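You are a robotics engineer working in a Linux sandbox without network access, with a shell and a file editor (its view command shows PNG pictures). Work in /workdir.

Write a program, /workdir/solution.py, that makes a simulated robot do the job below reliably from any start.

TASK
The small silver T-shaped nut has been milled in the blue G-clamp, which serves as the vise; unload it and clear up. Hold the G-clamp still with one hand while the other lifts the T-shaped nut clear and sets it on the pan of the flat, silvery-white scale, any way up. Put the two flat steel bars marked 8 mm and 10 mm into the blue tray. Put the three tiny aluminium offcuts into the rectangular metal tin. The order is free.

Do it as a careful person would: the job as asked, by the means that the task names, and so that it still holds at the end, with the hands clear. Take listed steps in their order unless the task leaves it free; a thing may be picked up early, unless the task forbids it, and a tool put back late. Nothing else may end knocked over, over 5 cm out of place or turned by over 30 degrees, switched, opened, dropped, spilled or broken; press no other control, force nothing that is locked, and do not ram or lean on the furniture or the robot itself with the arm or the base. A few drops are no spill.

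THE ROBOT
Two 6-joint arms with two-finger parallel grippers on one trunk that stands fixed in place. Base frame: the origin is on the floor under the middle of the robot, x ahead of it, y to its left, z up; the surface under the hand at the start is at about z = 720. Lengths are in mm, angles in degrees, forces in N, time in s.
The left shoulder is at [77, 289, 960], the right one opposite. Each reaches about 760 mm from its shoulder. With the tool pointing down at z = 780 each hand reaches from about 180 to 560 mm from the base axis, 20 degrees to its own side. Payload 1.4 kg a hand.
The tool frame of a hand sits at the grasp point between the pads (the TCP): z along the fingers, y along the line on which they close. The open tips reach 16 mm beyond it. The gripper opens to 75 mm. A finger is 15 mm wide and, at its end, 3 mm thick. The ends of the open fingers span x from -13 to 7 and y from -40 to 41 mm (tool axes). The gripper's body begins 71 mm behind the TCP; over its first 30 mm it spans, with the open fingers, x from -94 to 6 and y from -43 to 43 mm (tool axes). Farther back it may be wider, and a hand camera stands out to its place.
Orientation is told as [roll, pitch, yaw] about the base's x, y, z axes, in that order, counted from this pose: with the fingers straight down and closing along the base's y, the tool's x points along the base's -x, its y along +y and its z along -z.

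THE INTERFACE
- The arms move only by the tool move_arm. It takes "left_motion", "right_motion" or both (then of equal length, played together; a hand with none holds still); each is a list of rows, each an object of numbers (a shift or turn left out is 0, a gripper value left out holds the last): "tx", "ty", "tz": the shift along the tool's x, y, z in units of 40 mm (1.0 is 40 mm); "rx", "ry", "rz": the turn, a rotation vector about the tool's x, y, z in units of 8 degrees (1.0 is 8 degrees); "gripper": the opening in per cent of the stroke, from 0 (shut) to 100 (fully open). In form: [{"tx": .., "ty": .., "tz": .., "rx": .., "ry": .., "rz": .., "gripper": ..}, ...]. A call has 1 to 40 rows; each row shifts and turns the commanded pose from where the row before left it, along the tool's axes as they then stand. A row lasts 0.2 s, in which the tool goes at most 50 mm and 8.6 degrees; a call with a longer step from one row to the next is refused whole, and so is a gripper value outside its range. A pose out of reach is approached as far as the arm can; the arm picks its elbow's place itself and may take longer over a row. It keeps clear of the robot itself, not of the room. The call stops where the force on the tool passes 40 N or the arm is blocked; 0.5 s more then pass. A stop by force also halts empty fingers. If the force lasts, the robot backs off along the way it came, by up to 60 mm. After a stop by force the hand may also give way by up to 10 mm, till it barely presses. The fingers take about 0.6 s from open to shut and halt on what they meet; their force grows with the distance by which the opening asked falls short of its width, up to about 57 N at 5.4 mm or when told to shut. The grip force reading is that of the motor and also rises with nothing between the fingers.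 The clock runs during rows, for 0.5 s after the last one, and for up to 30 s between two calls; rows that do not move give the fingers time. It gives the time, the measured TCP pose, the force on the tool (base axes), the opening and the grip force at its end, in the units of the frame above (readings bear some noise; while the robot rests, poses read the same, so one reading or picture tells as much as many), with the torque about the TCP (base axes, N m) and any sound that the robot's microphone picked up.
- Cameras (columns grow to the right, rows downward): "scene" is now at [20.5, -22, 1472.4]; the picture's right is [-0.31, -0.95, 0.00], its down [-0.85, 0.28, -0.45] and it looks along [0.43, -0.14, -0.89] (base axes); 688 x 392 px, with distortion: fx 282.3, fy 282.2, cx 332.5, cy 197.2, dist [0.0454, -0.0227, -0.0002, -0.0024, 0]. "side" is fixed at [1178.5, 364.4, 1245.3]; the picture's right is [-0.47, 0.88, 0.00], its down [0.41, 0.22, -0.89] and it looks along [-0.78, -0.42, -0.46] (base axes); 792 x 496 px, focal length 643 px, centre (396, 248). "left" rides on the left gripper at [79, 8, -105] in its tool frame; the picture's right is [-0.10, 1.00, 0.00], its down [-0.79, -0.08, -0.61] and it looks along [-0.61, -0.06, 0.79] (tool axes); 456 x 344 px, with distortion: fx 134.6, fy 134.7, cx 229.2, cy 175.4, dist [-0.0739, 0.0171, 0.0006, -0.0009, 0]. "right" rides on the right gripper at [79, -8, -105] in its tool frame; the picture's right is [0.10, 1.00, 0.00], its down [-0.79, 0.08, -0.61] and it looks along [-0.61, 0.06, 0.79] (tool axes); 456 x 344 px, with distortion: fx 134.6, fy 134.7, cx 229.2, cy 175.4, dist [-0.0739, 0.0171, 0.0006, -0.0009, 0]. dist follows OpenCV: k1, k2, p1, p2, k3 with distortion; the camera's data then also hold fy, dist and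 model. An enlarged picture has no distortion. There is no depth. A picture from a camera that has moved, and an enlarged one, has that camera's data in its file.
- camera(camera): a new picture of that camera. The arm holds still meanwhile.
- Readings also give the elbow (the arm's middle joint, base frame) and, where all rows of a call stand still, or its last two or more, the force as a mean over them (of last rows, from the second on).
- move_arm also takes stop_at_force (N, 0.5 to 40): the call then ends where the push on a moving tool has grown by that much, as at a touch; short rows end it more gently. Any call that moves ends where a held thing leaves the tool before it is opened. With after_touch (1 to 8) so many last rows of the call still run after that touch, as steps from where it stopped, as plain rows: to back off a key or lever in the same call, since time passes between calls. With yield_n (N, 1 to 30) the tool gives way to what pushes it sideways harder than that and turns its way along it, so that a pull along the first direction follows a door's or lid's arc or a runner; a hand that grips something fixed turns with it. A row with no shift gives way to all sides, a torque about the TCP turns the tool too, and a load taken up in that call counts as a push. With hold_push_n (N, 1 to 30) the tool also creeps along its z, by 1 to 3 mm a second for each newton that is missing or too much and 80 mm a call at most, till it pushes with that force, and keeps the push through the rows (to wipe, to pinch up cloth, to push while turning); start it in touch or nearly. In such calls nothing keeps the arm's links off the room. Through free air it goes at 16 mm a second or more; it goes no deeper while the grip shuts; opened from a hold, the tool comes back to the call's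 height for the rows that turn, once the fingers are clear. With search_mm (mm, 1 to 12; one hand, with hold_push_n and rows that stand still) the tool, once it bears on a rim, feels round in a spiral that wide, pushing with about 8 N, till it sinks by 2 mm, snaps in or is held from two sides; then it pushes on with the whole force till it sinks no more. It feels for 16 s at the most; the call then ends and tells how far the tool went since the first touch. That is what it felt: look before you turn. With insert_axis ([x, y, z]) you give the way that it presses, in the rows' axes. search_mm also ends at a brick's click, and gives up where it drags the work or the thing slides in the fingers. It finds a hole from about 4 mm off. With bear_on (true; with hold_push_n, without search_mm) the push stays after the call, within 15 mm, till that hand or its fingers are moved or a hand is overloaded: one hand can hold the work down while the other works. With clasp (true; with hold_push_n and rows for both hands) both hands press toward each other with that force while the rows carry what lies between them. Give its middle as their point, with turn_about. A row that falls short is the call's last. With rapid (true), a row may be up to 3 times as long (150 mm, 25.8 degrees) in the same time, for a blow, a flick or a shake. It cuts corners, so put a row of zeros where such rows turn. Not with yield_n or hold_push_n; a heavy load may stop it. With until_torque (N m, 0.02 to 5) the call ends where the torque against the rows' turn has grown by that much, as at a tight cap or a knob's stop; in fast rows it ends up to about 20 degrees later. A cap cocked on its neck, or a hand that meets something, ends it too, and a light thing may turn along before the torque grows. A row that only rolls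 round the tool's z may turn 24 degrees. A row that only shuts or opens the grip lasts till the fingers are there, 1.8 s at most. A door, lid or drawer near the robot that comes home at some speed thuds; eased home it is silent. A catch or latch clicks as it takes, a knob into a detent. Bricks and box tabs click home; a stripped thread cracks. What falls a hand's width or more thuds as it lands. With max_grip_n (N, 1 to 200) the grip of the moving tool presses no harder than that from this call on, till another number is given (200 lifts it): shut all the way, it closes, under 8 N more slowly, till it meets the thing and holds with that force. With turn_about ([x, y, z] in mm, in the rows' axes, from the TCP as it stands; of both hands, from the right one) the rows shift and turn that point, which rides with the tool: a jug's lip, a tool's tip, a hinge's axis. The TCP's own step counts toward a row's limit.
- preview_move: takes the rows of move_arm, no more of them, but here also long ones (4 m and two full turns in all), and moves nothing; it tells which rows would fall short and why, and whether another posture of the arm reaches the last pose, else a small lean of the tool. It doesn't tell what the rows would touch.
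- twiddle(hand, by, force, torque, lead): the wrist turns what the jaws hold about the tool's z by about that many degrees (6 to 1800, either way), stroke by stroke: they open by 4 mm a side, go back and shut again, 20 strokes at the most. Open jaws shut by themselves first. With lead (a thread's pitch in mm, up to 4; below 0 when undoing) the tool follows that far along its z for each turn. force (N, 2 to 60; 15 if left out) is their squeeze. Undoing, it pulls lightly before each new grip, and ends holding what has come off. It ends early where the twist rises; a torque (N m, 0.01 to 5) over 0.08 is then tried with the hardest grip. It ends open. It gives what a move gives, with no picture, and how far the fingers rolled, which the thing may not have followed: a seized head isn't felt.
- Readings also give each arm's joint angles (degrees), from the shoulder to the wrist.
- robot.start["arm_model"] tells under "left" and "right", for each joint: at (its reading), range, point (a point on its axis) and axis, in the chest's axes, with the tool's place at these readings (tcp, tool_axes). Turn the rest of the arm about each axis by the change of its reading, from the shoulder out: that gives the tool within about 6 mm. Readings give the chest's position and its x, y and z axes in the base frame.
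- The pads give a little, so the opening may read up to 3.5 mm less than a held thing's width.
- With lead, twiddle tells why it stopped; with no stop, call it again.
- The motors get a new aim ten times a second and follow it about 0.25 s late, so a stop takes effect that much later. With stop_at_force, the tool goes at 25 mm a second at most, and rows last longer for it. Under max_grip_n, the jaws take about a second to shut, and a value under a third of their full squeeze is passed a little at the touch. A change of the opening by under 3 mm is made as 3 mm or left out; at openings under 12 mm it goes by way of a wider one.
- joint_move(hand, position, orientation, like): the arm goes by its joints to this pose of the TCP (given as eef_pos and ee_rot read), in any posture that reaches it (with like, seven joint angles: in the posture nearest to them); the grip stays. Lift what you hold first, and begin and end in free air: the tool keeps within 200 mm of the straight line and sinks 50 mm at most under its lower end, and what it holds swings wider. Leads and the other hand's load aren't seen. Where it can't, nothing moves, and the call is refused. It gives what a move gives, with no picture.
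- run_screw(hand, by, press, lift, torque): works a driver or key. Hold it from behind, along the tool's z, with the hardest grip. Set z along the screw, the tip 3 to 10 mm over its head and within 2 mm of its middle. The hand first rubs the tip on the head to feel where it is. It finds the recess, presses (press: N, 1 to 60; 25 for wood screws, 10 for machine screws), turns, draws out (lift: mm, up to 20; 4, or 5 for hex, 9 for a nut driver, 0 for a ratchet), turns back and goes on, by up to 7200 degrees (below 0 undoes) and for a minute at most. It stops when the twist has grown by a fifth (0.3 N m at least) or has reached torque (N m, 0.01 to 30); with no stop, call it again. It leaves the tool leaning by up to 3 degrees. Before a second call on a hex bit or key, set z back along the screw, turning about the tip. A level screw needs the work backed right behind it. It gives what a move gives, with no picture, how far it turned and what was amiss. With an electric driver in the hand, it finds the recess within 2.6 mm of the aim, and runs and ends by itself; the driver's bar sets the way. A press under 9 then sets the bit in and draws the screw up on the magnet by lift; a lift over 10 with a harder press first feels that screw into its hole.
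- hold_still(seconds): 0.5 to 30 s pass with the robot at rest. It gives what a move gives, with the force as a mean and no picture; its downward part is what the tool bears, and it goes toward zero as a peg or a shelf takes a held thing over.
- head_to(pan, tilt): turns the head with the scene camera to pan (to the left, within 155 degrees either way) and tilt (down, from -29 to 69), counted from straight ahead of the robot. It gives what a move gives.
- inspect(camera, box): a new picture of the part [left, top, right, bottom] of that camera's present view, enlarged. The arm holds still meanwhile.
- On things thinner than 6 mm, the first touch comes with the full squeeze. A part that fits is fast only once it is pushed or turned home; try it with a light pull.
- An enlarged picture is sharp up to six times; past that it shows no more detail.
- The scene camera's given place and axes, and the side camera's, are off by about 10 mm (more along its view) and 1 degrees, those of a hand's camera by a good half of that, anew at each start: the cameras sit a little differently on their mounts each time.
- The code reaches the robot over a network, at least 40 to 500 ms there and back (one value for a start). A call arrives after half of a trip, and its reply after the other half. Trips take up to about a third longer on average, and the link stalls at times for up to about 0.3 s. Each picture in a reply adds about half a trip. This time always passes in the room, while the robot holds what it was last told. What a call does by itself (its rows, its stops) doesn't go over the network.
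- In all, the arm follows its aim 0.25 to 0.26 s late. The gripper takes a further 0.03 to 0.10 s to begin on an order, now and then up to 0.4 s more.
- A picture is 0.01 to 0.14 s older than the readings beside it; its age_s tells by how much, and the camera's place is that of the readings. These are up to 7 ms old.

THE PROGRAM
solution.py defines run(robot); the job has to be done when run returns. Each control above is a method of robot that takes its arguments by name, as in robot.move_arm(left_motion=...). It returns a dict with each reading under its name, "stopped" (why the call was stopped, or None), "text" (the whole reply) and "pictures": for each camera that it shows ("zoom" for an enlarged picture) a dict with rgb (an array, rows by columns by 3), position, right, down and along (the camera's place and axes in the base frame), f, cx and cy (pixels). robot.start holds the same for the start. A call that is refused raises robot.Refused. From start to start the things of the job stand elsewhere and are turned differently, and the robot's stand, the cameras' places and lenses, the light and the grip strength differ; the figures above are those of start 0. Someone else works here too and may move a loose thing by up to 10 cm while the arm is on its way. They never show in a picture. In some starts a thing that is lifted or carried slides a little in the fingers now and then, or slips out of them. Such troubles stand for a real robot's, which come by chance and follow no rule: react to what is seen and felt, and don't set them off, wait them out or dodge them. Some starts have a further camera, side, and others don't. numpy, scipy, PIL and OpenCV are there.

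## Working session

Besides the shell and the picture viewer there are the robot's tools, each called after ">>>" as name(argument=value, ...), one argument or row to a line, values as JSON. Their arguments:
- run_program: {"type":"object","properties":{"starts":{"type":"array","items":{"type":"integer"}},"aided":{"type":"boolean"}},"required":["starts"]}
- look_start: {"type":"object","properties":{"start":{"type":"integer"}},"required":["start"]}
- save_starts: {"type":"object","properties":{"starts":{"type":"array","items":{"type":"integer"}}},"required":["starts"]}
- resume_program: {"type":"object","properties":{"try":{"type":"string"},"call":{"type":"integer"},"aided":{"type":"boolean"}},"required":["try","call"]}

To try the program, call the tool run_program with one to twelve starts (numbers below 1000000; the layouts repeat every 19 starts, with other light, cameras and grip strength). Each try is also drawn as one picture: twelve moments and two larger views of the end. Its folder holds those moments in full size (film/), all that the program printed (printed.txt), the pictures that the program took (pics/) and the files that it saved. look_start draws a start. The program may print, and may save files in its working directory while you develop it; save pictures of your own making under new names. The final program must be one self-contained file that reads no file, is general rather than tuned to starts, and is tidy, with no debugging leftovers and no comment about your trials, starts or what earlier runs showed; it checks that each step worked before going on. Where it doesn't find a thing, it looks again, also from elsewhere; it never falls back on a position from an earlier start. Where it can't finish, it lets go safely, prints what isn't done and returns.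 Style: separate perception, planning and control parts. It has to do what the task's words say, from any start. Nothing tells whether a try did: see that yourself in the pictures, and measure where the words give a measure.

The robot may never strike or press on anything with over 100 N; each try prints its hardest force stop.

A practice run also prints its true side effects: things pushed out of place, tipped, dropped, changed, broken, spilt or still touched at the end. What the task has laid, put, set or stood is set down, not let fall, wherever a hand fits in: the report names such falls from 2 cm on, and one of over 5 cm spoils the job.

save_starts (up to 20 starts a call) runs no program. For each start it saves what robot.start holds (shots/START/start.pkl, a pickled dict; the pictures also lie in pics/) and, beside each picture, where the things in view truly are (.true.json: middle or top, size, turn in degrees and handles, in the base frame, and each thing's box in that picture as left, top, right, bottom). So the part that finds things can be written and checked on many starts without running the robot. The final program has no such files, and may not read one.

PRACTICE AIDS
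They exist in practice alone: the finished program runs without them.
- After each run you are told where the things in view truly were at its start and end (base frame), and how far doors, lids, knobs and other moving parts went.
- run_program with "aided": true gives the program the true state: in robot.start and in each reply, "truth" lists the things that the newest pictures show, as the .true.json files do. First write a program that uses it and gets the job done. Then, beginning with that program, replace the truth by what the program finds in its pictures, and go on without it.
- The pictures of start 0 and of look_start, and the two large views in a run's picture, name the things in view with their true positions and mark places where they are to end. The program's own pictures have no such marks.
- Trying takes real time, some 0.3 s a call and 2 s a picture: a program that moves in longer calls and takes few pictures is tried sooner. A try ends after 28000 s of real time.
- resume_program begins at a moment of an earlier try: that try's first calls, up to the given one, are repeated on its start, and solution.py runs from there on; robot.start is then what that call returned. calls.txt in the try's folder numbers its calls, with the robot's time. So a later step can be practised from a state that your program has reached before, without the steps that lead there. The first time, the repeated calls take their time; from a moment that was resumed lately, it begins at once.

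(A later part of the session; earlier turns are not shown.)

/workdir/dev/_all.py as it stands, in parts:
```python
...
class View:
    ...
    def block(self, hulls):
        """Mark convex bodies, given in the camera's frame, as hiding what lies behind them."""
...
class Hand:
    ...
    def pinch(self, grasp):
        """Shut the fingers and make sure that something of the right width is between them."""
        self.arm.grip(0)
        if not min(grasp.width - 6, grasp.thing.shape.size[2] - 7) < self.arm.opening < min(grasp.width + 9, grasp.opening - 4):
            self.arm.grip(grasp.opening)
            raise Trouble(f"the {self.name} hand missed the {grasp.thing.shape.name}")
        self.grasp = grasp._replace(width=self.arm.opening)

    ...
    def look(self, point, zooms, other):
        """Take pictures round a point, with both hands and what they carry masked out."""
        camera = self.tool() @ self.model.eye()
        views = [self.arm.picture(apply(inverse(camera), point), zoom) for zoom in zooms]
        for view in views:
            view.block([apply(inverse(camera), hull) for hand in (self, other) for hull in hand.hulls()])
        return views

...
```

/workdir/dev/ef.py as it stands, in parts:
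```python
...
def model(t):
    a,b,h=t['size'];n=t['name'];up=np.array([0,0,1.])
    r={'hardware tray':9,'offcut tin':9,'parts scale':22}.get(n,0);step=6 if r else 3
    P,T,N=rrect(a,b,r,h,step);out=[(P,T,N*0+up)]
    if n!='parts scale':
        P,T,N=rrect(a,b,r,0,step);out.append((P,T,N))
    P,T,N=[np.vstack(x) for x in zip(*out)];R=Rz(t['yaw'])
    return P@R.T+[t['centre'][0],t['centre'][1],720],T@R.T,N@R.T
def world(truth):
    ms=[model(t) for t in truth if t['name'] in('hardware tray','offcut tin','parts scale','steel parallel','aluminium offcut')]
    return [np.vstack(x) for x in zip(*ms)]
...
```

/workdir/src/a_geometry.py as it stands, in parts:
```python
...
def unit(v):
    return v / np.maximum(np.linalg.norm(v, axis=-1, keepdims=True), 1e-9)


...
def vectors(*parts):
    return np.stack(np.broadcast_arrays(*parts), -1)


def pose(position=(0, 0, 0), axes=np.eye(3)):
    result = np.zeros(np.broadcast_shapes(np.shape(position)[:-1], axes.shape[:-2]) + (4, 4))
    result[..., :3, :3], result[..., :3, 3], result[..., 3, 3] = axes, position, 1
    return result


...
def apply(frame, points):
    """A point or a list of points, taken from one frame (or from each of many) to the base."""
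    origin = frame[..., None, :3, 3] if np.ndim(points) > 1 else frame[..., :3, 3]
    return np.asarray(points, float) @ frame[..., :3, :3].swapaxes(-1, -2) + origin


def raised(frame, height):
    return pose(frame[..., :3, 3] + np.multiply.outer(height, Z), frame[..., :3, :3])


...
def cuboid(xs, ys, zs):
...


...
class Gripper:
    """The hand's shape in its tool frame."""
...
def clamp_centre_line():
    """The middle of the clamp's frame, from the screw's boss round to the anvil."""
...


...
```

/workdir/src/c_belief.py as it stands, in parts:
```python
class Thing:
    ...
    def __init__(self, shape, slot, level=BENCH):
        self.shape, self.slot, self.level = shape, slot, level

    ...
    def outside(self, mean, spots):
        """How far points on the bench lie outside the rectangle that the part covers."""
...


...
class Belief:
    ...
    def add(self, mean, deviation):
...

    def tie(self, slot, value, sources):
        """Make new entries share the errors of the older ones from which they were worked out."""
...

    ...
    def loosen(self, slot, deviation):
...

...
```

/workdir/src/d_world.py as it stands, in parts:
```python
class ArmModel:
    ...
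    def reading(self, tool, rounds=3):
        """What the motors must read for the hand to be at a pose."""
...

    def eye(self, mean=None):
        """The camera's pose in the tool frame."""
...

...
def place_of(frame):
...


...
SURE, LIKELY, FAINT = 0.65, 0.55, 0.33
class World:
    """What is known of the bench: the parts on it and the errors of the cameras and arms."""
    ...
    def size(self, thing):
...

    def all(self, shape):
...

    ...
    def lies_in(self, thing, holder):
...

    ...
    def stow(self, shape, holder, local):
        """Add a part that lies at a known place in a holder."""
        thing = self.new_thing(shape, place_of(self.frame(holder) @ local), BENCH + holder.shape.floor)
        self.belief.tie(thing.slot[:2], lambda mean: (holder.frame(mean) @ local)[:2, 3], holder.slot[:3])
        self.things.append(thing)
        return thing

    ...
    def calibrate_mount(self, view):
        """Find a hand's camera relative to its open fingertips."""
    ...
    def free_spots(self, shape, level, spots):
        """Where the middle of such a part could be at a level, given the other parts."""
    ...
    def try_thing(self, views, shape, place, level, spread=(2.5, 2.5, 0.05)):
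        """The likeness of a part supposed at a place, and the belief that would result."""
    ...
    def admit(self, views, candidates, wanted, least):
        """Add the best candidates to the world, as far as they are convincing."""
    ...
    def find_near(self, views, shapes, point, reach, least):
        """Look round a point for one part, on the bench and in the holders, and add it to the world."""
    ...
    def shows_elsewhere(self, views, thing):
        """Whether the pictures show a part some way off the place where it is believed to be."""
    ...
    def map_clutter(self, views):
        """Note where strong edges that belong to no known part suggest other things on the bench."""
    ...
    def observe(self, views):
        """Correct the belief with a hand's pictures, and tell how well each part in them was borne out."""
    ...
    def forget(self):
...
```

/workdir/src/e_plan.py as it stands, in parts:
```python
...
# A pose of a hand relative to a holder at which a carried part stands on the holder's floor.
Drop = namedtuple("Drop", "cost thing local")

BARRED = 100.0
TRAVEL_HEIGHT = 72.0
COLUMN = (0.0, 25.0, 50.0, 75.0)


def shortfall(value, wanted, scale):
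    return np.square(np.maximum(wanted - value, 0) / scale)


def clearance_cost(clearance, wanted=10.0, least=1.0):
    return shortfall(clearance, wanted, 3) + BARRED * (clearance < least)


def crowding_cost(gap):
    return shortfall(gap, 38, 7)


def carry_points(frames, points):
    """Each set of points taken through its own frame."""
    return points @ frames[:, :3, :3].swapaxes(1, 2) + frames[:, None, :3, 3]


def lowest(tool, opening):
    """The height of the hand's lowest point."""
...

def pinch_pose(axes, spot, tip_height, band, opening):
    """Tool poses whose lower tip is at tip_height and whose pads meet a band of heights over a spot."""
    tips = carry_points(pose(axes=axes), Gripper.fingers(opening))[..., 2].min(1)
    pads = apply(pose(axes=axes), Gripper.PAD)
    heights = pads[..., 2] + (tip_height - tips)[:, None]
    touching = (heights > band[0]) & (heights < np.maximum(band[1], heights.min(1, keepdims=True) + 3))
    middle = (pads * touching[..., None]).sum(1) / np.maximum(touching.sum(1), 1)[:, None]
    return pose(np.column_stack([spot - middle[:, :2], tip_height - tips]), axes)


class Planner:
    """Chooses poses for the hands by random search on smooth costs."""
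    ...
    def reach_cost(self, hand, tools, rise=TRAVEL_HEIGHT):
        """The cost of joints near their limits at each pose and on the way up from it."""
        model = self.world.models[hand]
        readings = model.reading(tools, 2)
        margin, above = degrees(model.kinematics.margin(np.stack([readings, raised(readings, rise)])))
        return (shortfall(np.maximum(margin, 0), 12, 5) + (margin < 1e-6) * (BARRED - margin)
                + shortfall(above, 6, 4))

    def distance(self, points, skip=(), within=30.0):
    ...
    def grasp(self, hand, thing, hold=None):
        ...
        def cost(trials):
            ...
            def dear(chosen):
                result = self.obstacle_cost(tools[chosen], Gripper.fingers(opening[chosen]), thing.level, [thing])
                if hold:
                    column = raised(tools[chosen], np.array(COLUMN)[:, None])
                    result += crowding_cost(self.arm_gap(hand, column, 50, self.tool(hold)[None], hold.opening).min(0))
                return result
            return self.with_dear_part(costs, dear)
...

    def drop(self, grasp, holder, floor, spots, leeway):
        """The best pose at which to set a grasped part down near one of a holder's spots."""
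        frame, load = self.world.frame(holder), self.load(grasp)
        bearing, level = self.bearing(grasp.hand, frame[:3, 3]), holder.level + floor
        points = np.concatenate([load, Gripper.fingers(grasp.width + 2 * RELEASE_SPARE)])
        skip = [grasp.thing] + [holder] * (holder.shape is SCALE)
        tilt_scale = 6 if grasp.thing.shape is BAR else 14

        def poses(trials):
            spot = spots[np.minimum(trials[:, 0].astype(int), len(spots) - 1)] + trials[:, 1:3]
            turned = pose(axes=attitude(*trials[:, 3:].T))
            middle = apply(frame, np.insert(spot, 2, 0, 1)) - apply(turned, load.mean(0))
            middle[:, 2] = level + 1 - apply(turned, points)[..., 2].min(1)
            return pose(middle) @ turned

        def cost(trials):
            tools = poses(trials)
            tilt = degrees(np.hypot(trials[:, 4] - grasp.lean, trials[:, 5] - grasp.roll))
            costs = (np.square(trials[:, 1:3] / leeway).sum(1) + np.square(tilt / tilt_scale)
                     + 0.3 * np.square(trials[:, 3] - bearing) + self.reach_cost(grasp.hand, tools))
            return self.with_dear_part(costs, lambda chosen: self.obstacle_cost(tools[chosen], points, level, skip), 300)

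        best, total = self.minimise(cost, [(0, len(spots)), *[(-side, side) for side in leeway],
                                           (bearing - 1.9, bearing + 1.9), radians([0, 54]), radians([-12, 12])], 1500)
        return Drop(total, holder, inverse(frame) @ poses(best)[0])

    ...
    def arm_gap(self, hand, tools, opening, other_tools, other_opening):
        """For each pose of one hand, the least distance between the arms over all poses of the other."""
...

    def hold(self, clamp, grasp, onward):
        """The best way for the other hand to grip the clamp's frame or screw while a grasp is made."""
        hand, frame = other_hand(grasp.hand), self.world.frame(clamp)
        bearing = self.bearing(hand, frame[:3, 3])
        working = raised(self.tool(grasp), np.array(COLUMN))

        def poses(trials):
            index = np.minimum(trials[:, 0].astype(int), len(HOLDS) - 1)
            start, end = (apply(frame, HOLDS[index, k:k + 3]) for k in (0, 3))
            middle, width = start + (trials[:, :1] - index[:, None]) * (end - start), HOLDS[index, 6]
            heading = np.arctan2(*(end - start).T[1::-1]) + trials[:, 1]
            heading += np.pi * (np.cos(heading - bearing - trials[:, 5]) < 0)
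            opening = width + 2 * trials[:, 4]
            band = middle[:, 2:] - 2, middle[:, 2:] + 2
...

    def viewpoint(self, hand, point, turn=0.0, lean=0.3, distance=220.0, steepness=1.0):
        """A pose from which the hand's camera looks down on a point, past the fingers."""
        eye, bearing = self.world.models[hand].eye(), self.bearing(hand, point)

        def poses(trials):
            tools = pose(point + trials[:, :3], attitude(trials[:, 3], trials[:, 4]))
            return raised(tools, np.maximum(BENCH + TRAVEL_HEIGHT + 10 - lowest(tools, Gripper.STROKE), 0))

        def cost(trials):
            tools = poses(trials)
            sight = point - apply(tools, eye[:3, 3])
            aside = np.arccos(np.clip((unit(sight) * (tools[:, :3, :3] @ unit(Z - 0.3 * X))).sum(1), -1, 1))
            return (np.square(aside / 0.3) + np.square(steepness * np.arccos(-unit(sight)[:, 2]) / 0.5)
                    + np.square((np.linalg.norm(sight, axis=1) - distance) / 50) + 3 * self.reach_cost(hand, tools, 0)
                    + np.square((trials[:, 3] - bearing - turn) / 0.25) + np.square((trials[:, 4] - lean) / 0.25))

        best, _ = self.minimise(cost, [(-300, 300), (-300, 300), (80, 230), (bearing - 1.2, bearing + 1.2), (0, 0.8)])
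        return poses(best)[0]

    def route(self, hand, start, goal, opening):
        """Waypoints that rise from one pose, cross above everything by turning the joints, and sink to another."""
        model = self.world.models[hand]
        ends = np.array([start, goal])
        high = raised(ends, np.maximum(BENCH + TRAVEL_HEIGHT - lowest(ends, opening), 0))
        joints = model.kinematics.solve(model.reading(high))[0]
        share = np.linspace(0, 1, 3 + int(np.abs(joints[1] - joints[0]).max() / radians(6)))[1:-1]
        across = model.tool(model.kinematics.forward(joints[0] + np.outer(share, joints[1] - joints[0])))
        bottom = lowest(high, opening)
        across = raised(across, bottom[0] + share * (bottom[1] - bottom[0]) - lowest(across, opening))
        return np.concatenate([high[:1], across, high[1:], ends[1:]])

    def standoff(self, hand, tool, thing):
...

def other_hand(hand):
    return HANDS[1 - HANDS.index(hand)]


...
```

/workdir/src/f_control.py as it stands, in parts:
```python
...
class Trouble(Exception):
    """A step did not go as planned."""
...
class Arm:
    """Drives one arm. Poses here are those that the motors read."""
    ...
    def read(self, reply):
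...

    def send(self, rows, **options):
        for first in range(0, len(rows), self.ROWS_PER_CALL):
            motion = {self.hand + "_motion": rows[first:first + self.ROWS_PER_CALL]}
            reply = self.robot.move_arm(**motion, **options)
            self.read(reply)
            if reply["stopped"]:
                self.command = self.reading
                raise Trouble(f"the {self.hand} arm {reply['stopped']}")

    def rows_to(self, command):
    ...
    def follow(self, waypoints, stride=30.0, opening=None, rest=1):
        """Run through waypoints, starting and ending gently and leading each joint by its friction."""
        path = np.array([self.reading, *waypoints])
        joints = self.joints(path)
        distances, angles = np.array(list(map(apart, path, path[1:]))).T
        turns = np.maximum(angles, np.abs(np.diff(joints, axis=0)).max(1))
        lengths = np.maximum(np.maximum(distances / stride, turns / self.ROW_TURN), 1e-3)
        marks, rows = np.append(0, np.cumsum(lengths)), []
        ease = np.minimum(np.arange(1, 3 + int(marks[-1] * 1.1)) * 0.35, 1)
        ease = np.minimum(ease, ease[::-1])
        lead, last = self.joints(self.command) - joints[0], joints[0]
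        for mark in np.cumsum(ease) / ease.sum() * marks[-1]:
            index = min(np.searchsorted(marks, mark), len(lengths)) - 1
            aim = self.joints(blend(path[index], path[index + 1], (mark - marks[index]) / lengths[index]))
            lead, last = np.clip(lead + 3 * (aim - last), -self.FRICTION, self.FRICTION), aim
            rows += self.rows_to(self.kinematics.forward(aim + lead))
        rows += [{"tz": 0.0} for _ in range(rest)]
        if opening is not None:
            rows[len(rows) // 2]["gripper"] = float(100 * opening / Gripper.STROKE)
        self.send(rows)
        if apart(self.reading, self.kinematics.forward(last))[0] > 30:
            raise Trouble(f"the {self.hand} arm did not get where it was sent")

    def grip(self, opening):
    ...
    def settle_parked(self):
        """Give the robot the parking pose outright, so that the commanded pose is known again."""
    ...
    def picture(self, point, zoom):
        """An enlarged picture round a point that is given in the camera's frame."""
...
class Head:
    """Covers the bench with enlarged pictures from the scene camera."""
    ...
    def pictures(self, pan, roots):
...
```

```bash
cd /workdir; python3 - <<'E'
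p='src/e_plan.py';s=open(p).read()
def rep(a,b):
    global s
    assert s.count(a)==1,(s.count(a),a)
    s=s.replace(a,b)
rep('''Drop = namedtuple("Drop", "cost thing local")

BARRED = 100.0
TRAVEL_HEIGHT = 72.0
COLUMN = (0.0, 25.0, 50.0, 75.0)
''','''Drop = namedtuple("Drop", "cost thing local")
# All that it takes to put one part away; hold is the other hand's grasp of the clamp, if one is needed.
Plan = namedtuple("Plan", "cost grasp drop hold")

BARRED = 100.0
TRAVEL_HEIGHT = 72.0
COLUMN = (0.0, 25.0, 50.0, 75.0)
RELEASE_SPARE = 7.0
# The front, side and top of the beam on which the arms stand.
BEAM = np.array([150.0, 420.0, 860.0])


def other_hand(hand):
    return HANDS[1 - HANDS.index(hand)]


def holdable_lines():
    """Stretches of the clamp that two fingers can grip squarely: both ends and the width."""
    line = clamp_centre_line()
    frame = [[*a + 4 * unit(b - a), *b - 4 * unit(b - a), 21.5] for a, b in zip(line, line[1:])]
    return np.array(frame + [[start, *SCREW_AXIS, end, *SCREW_AXIS, 11.6] for start, end in ((-76, -62), (-15, 0))])


HOLDS = holdable_lines()
''')
s=s[:s.rindex('\n\ndef other_hand')]
rep('''def pinch_pose(''','''def beyond_beam(tool):
    """How far each of the hand's balls lies in front of the beam, beside it and above it."""
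    x, y, z = np.moveaxis(apply(tool, Gripper.BALLS[:, :3]), -1, 0)
    return vectors(x, np.abs(y), z) - BEAM


def pinch_pose(''')
rep('''        """The cost of joints near their limits at each pose and on the way up from it."""''','''        """The cost of coming near the beam at each pose, and near the joints' limits there and on the way up."""''')
rep('''        return (shortfall(np.maximum(margin, 0), 12, 5) + (margin < 1e-6) * (BARRED - margin)
                + shortfall(above, 6, 4))
''','''        beam = (np.linalg.norm(np.maximum(beyond_beam(readings), 0), axis=-1) - Gripper.BALLS[:, 3]).min(-1)
        return (shortfall(np.maximum(margin, 0), 12, 5) + (margin < 1e-6) * (BARRED - margin)
                + shortfall(above, 6, 4) + clearance_cost(beam, 26, 12))
''')
rep('''                    result += crowding_cost(self.arm_gap(hand, column, 50, self.tool(hold)[None], hold.opening).min(0))
''','''                    gap = self.arm_gap(hand, column, 50, self.tool(hold)[None], hold.opening).min(0)
                    result += crowding_cost(gap) + BARRED * (gap < 8)
''')
rep('''    def drop(self, grasp, holder, floor, spots, leeway):
        """The best pose at which to set a grasped part down near one of a holder's spots."""
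        frame, load = self.world.frame(holder), self.load(grasp)
        bearing, level = self.bearing(grasp.hand, frame[:3, 3]), holder.level + floor
''','''    def drop(self, grasp, holder, goal):
        """The best pose at which to set a grasped part down near one of a holder's spots."""
        frame, load, spots, leeway = self.world.frame(holder), self.load(grasp), np.array(goal.spots), goal.leeway
        bearing, level = self.bearing(grasp.hand, frame[:3, 3]), BENCH + holder.shape.floor
''')
rep("tilt_scale = 6 if grasp.thing.shape is BAR else 14","tilt_scale = 6 if grasp.thing.shape in BAR else 14")
rep('''    def hold(self, clamp, grasp, onward):
        """The best way for the other hand to grip the clamp's frame or screw while a grasp is made."""
        hand, frame = other_hand(grasp.hand), self.world.frame(clamp)
        bearing = self.bearing(hand, frame[:3, 3])
        working = raised(self.tool(grasp), np.array(COLUMN))
''','''    def hold(self, clamp, plan):
        """The best way for the other hand to grip the clamp's frame or screw while a plan is carried out."""
        grasp = plan.grasp
        hand, frame = other_hand(grasp.hand), self.world.frame(clamp)
        bearing = self.bearing(hand, frame[:3, 3])
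        working, onward = raised(self.tool(grasp), np.array(COLUMN)), self.onward(plan)
''')
rep('''    def viewpoint(self''','''    def onward(self, plan):
        return self.route(plan.grasp.hand, self.tool(plan.grasp), self.tool(plan.drop), plan.grasp.opening)

    def transfer(self, hand, thing, holder, goal, hold=None):
        grasp = self.grasp(hand, thing, hold)
        drop = self.drop(grasp, holder, goal)
        return Plan(grasp.cost + drop.cost + (hold.cost if hold else 0), grasp, drop, hold)

    def plan(self, thing, holder, goal, clamp=None):
        """The best plan for either hand, if there is any. With a clamp, hold and grasp are adapted in turns."""
        plans = [self.transfer(hand, thing, holder, goal) for hand in HANDS]
        if clamp:
            plans, lone = [], [plan for plan in plans if plan.cost < BARRED]
            for plan in lone:
                for _ in range(3):
                    plan = self.transfer(plan.grasp.hand, thing, holder, goal, self.hold(clamp, plan))
                    plans.append(plan)
        return min((plan for plan in plans if plan.cost < BARRED), key=lambda plan: plan.cost, default=None)

    def viewpoint(self''')
rep('''        return np.concatenate([high[:1], across, high[1:], ends[1:]])
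''','''        beyond = beyond_beam(across) - Gripper.BALLS[:, 3:] - 20
        across = raised(across, np.maximum(np.where(beyond[..., :2].max(-1) < 0, -beyond[..., 2], 0).max(-1), 0))
        return np.concatenate([high[:1], across, high[1:], ends[1:]])
''')
open(p,'w').write(s)

p='src/f_control.py';s=open(p).read()
rep('''            if reply["stopped"]:
                self.command = self.reading
                raise Trouble(f"the {self.hand} arm {reply['stopped']}")
''','''            if reply["stopped"] or "out of reach" in reply["text"]:
                self.halt(reply["stopped"] or "fell short")

    def halt(self, reason):
        """After a call that was cut short, the command is wherever the arm has got to."""
        self.command = self.reading
        raise Trouble(f"the {self.hand} arm {reason}")
''')
rep('''            raise Trouble(f"the {self.hand} arm did not get where it was sent")
''','''            self.halt("did not get where it was sent")
''')
rep('''    def send(self, rows, **options):
        for first in range(0, len(rows), self.ROWS_PER_CALL):
            motion = {self.hand + "_motion": rows[first:first + self.ROWS_PER_CALL]}
            reply = self.robot.move_arm(**motion, **options)
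''','''    def send(self, rows):
        for first in range(0, len(rows), self.ROWS_PER_CALL):
            reply = self.robot.move_arm(**{self.hand + "_motion": rows[first:first + self.ROWS_PER_CALL]})
''')
open(p,'w').write(s)
E
cat > src/g_job.py <<'E'


class Hand:
    """An arm together with its error model: it moves to true poses, grips and takes pictures."""

    def __init__(self, arm, world, planner):
        self.arm, self.planner = arm, planner
        self.name, self.model = arm.hand, world.models[arm.hand]
        self.grasp, self.gripped_at, self.parked = None, None, False

    def tool(self):
        return self.model.tool(self.arm.reading)

    def travel(self, goal, opening=None):
        self.parked = False
        route = self.planner.route(self.name, self.tool(), goal, opening or self.arm.opening)
        self.arm.follow(self.model.reading(route), opening=opening, rest=2)

    def step(self, goal, stride=12.0):
        self.arm.follow([self.model.reading(goal)], stride)

    def rise(self):
        tool = self.tool()
        height = BENCH + TRAVEL_HEIGHT - lowest(tool, self.arm.opening)
        if height > 5:
            self.step(raised(tool, height), 15)

    def park(self):
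        if not self.parked:
            self.travel(self.model.tool(self.arm.parking))
            self.arm.settle_parked()
            self.parked = True

    def descend(self, goal, heights, leeway):
        """Sink to each height above a pose in turn, correcting for how the arm trails."""
        trim = np.zeros(3)
        for index, height in enumerate([*heights, heights[-1], heights[-1]]):
            self.step(pose(trim) @ raised(goal, height))
            lack = (raised(goal, height) - self.tool())[:3, 3]
            trim += 0.4 * np.clip(lack, -3, 3)
            if lack[2] < -leeway - 8 or (index >= len(heights) - 1 and (height > 0 or lack[2] > -2)):
                break
        if -lack[2] > leeway:
            raise Trouble(f"the {self.name} hand met something on its way down")

    def pinch(self, grasp):
        """Shut the fingers and make sure that something of about the right width is between them."""
        self.grasp, self.gripped_at = grasp, self.tool()
        self.arm.grip(0)
        if not min(grasp.width - 6, 10) < self.arm.opening < min(grasp.width + 9, grasp.opening - 4):
            self.release()
            raise Trouble(f"the {self.name} hand missed the {grasp.thing.shape.name}")
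        self.grasp = grasp._replace(width=self.arm.opening)

    def carries(self):
        return self.grasp is not None and self.grasp.thing.shape is not CLAMP and self.arm.opening > 6

    def lower(self, goal):
        """Set the carried part down; one that has slid in the fingers may touch a little early."""
        self.descend(goal, [45, 18, 7, 0], 14)
        if not self.carries():
            raise Trouble(f"the {self.grasp.thing.shape.name} slipped")
        self.release()

    def release(self):
        if self.grasp:
            opening, self.grasp = max(self.arm.opening, self.grasp.width) + 2 * RELEASE_SPARE + 2, None
            self.arm.grip(opening)

    def look(self, point, zooms, other):
        """Take pictures round a point, with both hands and what they carry masked out."""
        camera = inverse(self.tool() @ self.model.eye())
        views = [self.arm.picture(apply(camera, point), zoom) for zoom in zooms]
        for view in views:
            view.block([apply(camera, hull) for hand in (self, other) for hull in hand.hulls()])
        return views

    def hulls(self):
        pieces = Gripper.hulls(self.arm.opening)
        if self.carries():
            load = self.planner.load(self.grasp)
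            pieces.append(load.mean(0) + 1.25 * (load - load.mean(0)))
        return [] if self.parked else [apply(self.tool(), piece) for piece in pieces]


# ======================================================================================
# The job
# ======================================================================================

class Scout:
    """Looks round with the head's and the hands' cameras to keep the world up to date."""

    PANS = (0, 9, -9)
    # Turn, lean and distance of the hand for looks at one place from different sides.
    ANGLES = ((0.0, 0.1, 220), (0.7, 0.4, 270), (-0.7, 0.25, 320))
    GRID = cuboid((330, 500, 670), np.arange(-600, 601, 240), (BENCH,))

    def __init__(self, robot, hands, world, planner):
        self.head, self.hands, self.world, self.planner = Head(robot), hands, world, planner
        self.roots = np.array([hand.arm.kinematics.root for hand in hands.values()])
        self.pans = itertools.cycle(self.PANS)
        self.leads, self.measured, self.calibrated = {}, set(), set()

    def other(self, hand):
        return self.hands[other_hand(hand.name)]

    def survey(self, wanted):
        """Build the world anew from the head's pictures, and note doubtful sightings as leads."""
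        for hand in self.hands.values():
            self.measure_fingertips(hand)
            hand.park()
        views = self.head.pictures(next(self.pans), self.roots)
        self.world.forget()
        for shape, count in wanted.items():
            candidates = self.world.candidates(views, [shape], World.REGION, count=3 + 2 * count) if count else []
            self.world.admit(views, candidates, count, SURE)
            self.leads[shape.name] = [np.append(trial.place[:2], BENCH) for trial in candidates if trial.likeness > FAINT
                                      and self.world.free_spots(shape, BENCH, trial.place[None, :2])]
        self.world.map_clutter(views)

    def measure_fingertips(self, hand):
        if hand.name not in self.measured:
            if hand.arm.opening < Gripper.STROKE - 1:
                hand.arm.grip(Gripper.STROKE)
            if self.world.calibrate_mount(hand.arm.picture(apply(inverse(hand.arm.mount), 10 * Z), 3.0)):
                self.measured.add(hand.name)

    def calibrate(self):
        """Learn each arm's errors by looking at the large parts from three postures."""
        large = [self.world.frame(thing)[:3, 3] for thing in self.world.things if thing.shape.radius > 50]
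        if len(large) < 2:
            raise Trouble("too little was found on the bench")
        for hand in reversed(self.hands.values()):
            if hand.name not in self.calibrated:
                self.other(hand).park()
                arm = hand.arm.kinematics
                first, second = sorted(large, key=lambda point: np.linalg.norm(point - arm.root))[:2]
                for point, turn, lean in (((first + second) / 2, 0, 0.1), (first, -0.9, 0.3), (np.mean(large, 0), 0.5, 0.7)):
                    hand.travel(self.planner.viewpoint(hand.name, point, turn * arm.side, lean, 280, 0.3))
                    self.measure_fingertips(hand)
                    self.world.observe(hand.look(point, [1.6, 2.6], self.other(hand)))
                self.calibrated.add(hand.name)

    def confirm(self, hand, thing, point, zooms):
        """Correct the world with a close look, and make sure that a part and its neighbours have not moved."""
        views = hand.look(point, zooms, self.other(hand))
        fit = self.world.observe(views)
        for seen, support in fit.support.items():
            if support < 0.4 and fit.extent[seen] > 10 and seen in self.world.things:
                if seen is thing or (seen.level == BENCH and self.world.shows_elsewhere(views, seen)):
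                    raise Trouble(f"the {seen.shape.name} is not where it was")

    def look_for(self, hand, shapes, point, reach, least, angles):
        """Look at a place from one side after another until a part is found there."""
        for angle in angles:
            hand.travel(self.planner.viewpoint(hand.name, point, *angle))
            views = hand.look(point, [1.6, 3.0], self.other(hand))
            self.world.observe(views)
            thing = self.world.find_near(views, shapes, point, reach, least)
            if thing:
                return thing
        return None

    def search(self, shapes, last_seen=None):
        """Look for a part where it was last, where the head saw something like it, in the holders and then all over."""
        holders = [self.world.frame(holder)[:3, 3] for holder in self.world.holders()]
        visits = [(last_seen, self.ANGLES)] * (last_seen is not None)
        visits += [(point, self.ANGLES[:1]) for point in self.leads[shapes[0].name][:3] + holders + list(self.GRID)]
        for point, angles in visits:
            distances = np.linalg.norm((self.roots - point)[:, :2], axis=1)
            if distances.min() < 730:
                hand = self.hands[HANDS[distances.argmin()]]
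                self.other(hand).park()
                thing = self.look_for(hand, shapes, point, 140, LIKELY, angles)
                if thing:
                    return thing
        print(f"No {shapes[0].name} was found.")
        return None


class Job:
    """Puts the parts away one by one, and starts again from a fresh survey after any trouble."""

    ROUNDS = 14

    def __init__(self, robot):
        reply = robot.hold_still(seconds=0.5)
        arms = {name: Arm(robot, name, reply) for name in HANDS}
        self.world = World(arms)
        self.planner = Planner(self.world)
        self.hands = {name: Hand(arm, self.world, self.planner) for name, arm in arms.items()}
        self.scout = Scout(robot, self.hands, self.world, self.planner)
        self.setbacks = (Trouble, robot.Refused, ValueError, IndexError)
        self.stowed = {goal: [] for goal in GOALS}
        self.last_seen, self.failures = {}, Counter()

    def run(self):
        for _ in range(self.ROUNDS):
            self.attempt(self.work)
            self.make_safe()
            if not any(self.lacking(goal) and self.failures[goal] < 7 for goal in GOALS):
                break
        for goal in GOALS:
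            name, holder = goal.shapes[0].name, goal.holder.name
            print(f"NOT DONE: {self.lacking(goal)} x {name} to the {holder}." if self.lacking(goal)
                  else f"Done: {goal.count} x {name} to the {holder}.")

    def attempt(self, action, *arguments):
        try:
            action(*arguments)
            return True
        except self.setbacks as trouble:
            print(f"Setback: {trouble}.")
            return False

    def lacking(self, goal):
        return goal.count - len(self.stowed[goal])

    def make_safe(self):
        """Put back what is carried, let go of everything, and bring both hands clear."""
        for hand in self.hands.values():
            if hand.carries() and not any(self.attempt(self.put_back, hand) for _ in range(2)):
                print(f"The {hand.name} hand could not set its load down.")
        for _ in range(3):
            if all([self.attempt(self.withdraw, hand) for hand in sorted(self.hands.values(), key=self.height)[::-1]]):
                break

    @staticmethod
    def height(hand):
        return hand.tool()[2, 3]

    @staticmethod
    def put_back(hand):
        if hand.carries():
            hand.travel(raised(hand.gripped_at, TRAVEL_HEIGHT))
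            hand.lower(hand.gripped_at)

    @staticmethod
    def withdraw(hand):
        hand.release()
        hand.park()

    def work(self):
        wanted = dict.fromkeys((SCALE, TRAY, CLAMP, TIN), 1)
        self.scout.survey(wanted | {goal.shapes[0]: self.lacking(goal) for goal in GOALS[::-1]})
        self.scout.calibrate()
        for shape in wanted:
            if not self.world.all(shape):
                self.scout.search([shape])
        for goal in GOALS:
            self.restock(goal)
        for goal in sorted(GOALS, key=lambda goal: self.failures[goal] // 3):
            while self.lacking(goal) and self.failures[goal] < 7:
                self.failures[goal] += 1
                if not self.put_one_away(goal):
                    self.failures[goal] += 2
                    break
                self.failures[goal] -= 1

    def restock(self, goal):
        """Enter the parts that have been put away at their places in the holder."""
        self.world.things = [thing for thing in self.world.things if not thing.stowed or thing.shape not in goal.shapes]
        for holder, (shape, local) in itertools.product(self.world.all(goal.holder), self.stowed[goal]):
            self.world.stow(shape, holder, local)

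    def put_one_away(self, goal):
        holder = next(iter(self.world.all(goal.holder)), None)
        loose = [thing for thing in self.world.all(goal.shapes[0]) if not thing.stowed]
        if holder and not loose:
            loose = list(filter(None, [self.scout.search(goal.shapes, self.last_seen.get(goal))]))
        for thing in loose if holder else []:
            plan = self.plan(thing, holder, goal)
            if plan:
                self.carry_out(plan, goal)
                return True
            if self.world.lies_in(thing, holder):
                self.note_stowed(thing, holder, goal)
                return True
            print(f"No way was found to take the {thing.shape.name} to the {holder.shape.name}.")
        return False

    def plan(self, thing, holder, goal):
        """The nut is moved while the clamp is held, unless it is out of the clamp already."""
        if thing.shape not in NUT:
            return self.planner.plan(thing, holder, goal)
        for clamp in self.world.all(CLAMP):
            plan = self.planner.plan(thing, holder, goal, clamp)
            if plan or clamp.outside(self.world.belief.mean, self.world.frame(thing)[:3, 3]) < 0:
                return plan
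            return self.planner.plan(thing, holder, goal)
        return None

    def carry_out(self, plan, goal):
        hand, thing = self.hands[plan.grasp.hand], plan.grasp.thing
        helper = self.scout.other(hand)
        if plan.hold:
            hand.park()
            self.take(helper, plan.hold)
            self.world.belief.loosen(plan.hold.thing.slot[:3], [3, 3, 0.05])
            self.world.belief.loosen(thing.slot[:3], [1.5, 1.5, 0.03])
        else:
            helper.park()
        try:
            self.take(hand, plan.grasp)
            self.world.things.remove(thing)
            hand.rise()
            if plan.hold and self.planner.arm_gap(helper.name, helper.tool()[None], plan.hold.opening,
                                                  self.planner.onward(plan), plan.grasp.opening).min() < 20:
                self.withdraw(helper)
            holder = self.deliver(hand, plan.drop, goal)
            self.check_stowed(hand, plan.grasp, holder, goal)
        finally:
            self.last_seen[goal] = np.append(apply(hand.tool(), 12 * Z)[:2], BENCH)
        del self.last_seen[goal]
        if plan.hold:
            hand.park()
            self.withdraw(helper)

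    def take(self, hand, grasp):
        """Come down on a part with two looks on the way, and grip it."""
        thing, tool = grasp.thing, partial(self.planner.tool, grasp)
        point = apply(tool(), 12 * Z)
        hand.travel(self.planner.standoff(hand.name, tool(), thing), grasp.opening)
        self.scout.confirm(hand, thing, point, [1.7, 3.4])
        hand.descend(tool(), [16 + (CLAMP if thing.shape in NUT else thing.shape).size[2]], 15)
        self.scout.confirm(hand, thing, point, [2.2])
        hand.descend(tool(), [16, 7, 0], 7)
        hand.pinch(grasp)

    def deliver(self, hand, drop, goal):
        """Carry a part to its holder and set it down; after trouble, find the holder again and plan anew."""
        holder = drop.thing
        for _ in range(3):
            if drop.cost < BARRED and self.attempt(self.set_down, hand, drop):
                return holder
            if not hand.carries():
                raise Trouble(f"the {goal.shapes[0].name} was lost on the way")
            hand.rise()
            self.withdraw(self.scout.other(hand))
            holder = self.find_again(hand, holder, goal)
            drop = self.planner.drop(hand.grasp, holder, goal)
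        raise Trouble(f"the {goal.shapes[0].name} could not be set down")

    def set_down(self, hand, drop):
        tool = partial(self.planner.tool, drop)
        hand.travel(raised(tool(), TRAVEL_HEIGHT))
        self.scout.confirm(hand, drop.thing, apply(tool(), self.planner.load(hand.grasp).mean(0)), [1.5])
        hand.lower(tool())

    def find_again(self, hand, holder, goal):
        self.world.things.remove(holder)
        self.restock(goal)
        holder = self.scout.look_for(hand, [holder.shape], self.world.frame(holder)[:3, 3], 130, LIKELY, Scout.ANGLES[::-1])
        if not holder:
            raise Trouble(f"the {goal.holder.name} is not to be seen")
        self.restock(goal)
        return holder

    def check_stowed(self, hand, grasp, holder, goal):
        """Draw back from a part that has been set down, and see that it lies in its holder."""
        frame = hand.tool() @ inverse(grasp.local)
        expected = self.world.stow(grasp.thing.shape, holder, inverse(self.world.frame(holder)) @ frame)
        standoff = self.planner.standoff(hand.name, hand.tool(), expected)
        self.world.things.remove(expected)
        hand.step(standoff, 15)
        views = hand.look(frame[:3, 3], [1.7, 3.4], self.scout.other(hand))
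        self.world.observe(views)
        trial = self.world.try_thing(views, expected.shape, place_of(frame), expected.level)
        thing = next(iter(self.world.admit(views, [trial], 1, 0.4)), None)
        thing = thing or self.scout.look_for(hand, goal.shapes, frame[:3, 3], 35, 0.4, Scout.ANGLES[:2])
        if not thing or not self.world.lies_in(thing, holder):
            raise Trouble(f"the {expected.shape.name} was not seen in the {holder.shape.name}")
        self.note_stowed(thing, holder, goal)

    def note_stowed(self, thing, holder, goal):
        thing.stowed = True
        self.stowed[goal].append((thing.shape, inverse(self.world.frame(holder)) @ self.world.frame(thing)))


def run(robot):
    Job(robot).run()
E
python3 - <<'E'
def sub(p,a,b):
    s=open(p).read();assert s.count(a)==1,(s.count(a),a);open(p,'w').write(s.replace(a,b))
sub('/workdir/src/c_belief.py','self.shape, self.slot, self.level = shape, slot, level','self.shape, self.slot, self.level, self.stowed = shape, slot, level, False')
sub('/workdir/src/d_world.py','''        self.belief.tie(thing.slot[:2], lambda mean: (holder.frame(mean) @ local)[:2, 3], holder.slot[:3])
''','''        self.belief.tie(thing.slot[:2], lambda mean: (holder.frame(mean) @ local)[:2, 3], holder.slot[:3])
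        thing.stowed = True
''')
E
sed -n '/def viewpoint/,/def route/p' src/e_plan.py
```

```text
    def viewpoint(self, hand, point, turn=0.0, lean=0.3, distance=220.0, steepness=1.0):
        """A pose from which the hand's camera looks down on a point, past the fingers."""
        eye, bearing = self.world.models[hand].eye(), self.bearing(hand, point)

        def poses(trials):
            tools = pose(point + trials[:, :3], attitude(trials[:, 3], trials[:, 4]))
            return raised(tools, np.maximum(BENCH + TRAVEL_HEIGHT + 10 - lowest(tools, Gripper.STROKE), 0))

        def cost(trials):
            tools = poses(trials)
            sight = point - apply(tools, eye[:3, 3])
            aside = np.arccos(np.clip((unit(sight) * (tools[:, :3, :3] @ unit(Z - 0.3 * X))).sum(1), -1, 1))
            return (np.square(aside / 0.3) + np.square(steepness * np.arccos(-unit(sight)[:, 2]) / 0.5)
                    + np.square((np.linalg.norm(sight, axis=1) - distance) / 50) + 3 * self.reach_cost(hand, tools, 0)
                    + np.square((trials[:, 3] - bearing - turn) / 0.25) + np.square((trials[:, 4] - lean) / 0.25))

        best, _ = self.minimise(cost, [(-300, 300), (-300, 300), (80, 230), (bearing - 1.2, bearing + 1.2), (0, 0.8)])
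        return poses(best)[0]

    def route(self, hand, start, goal, opening):
```

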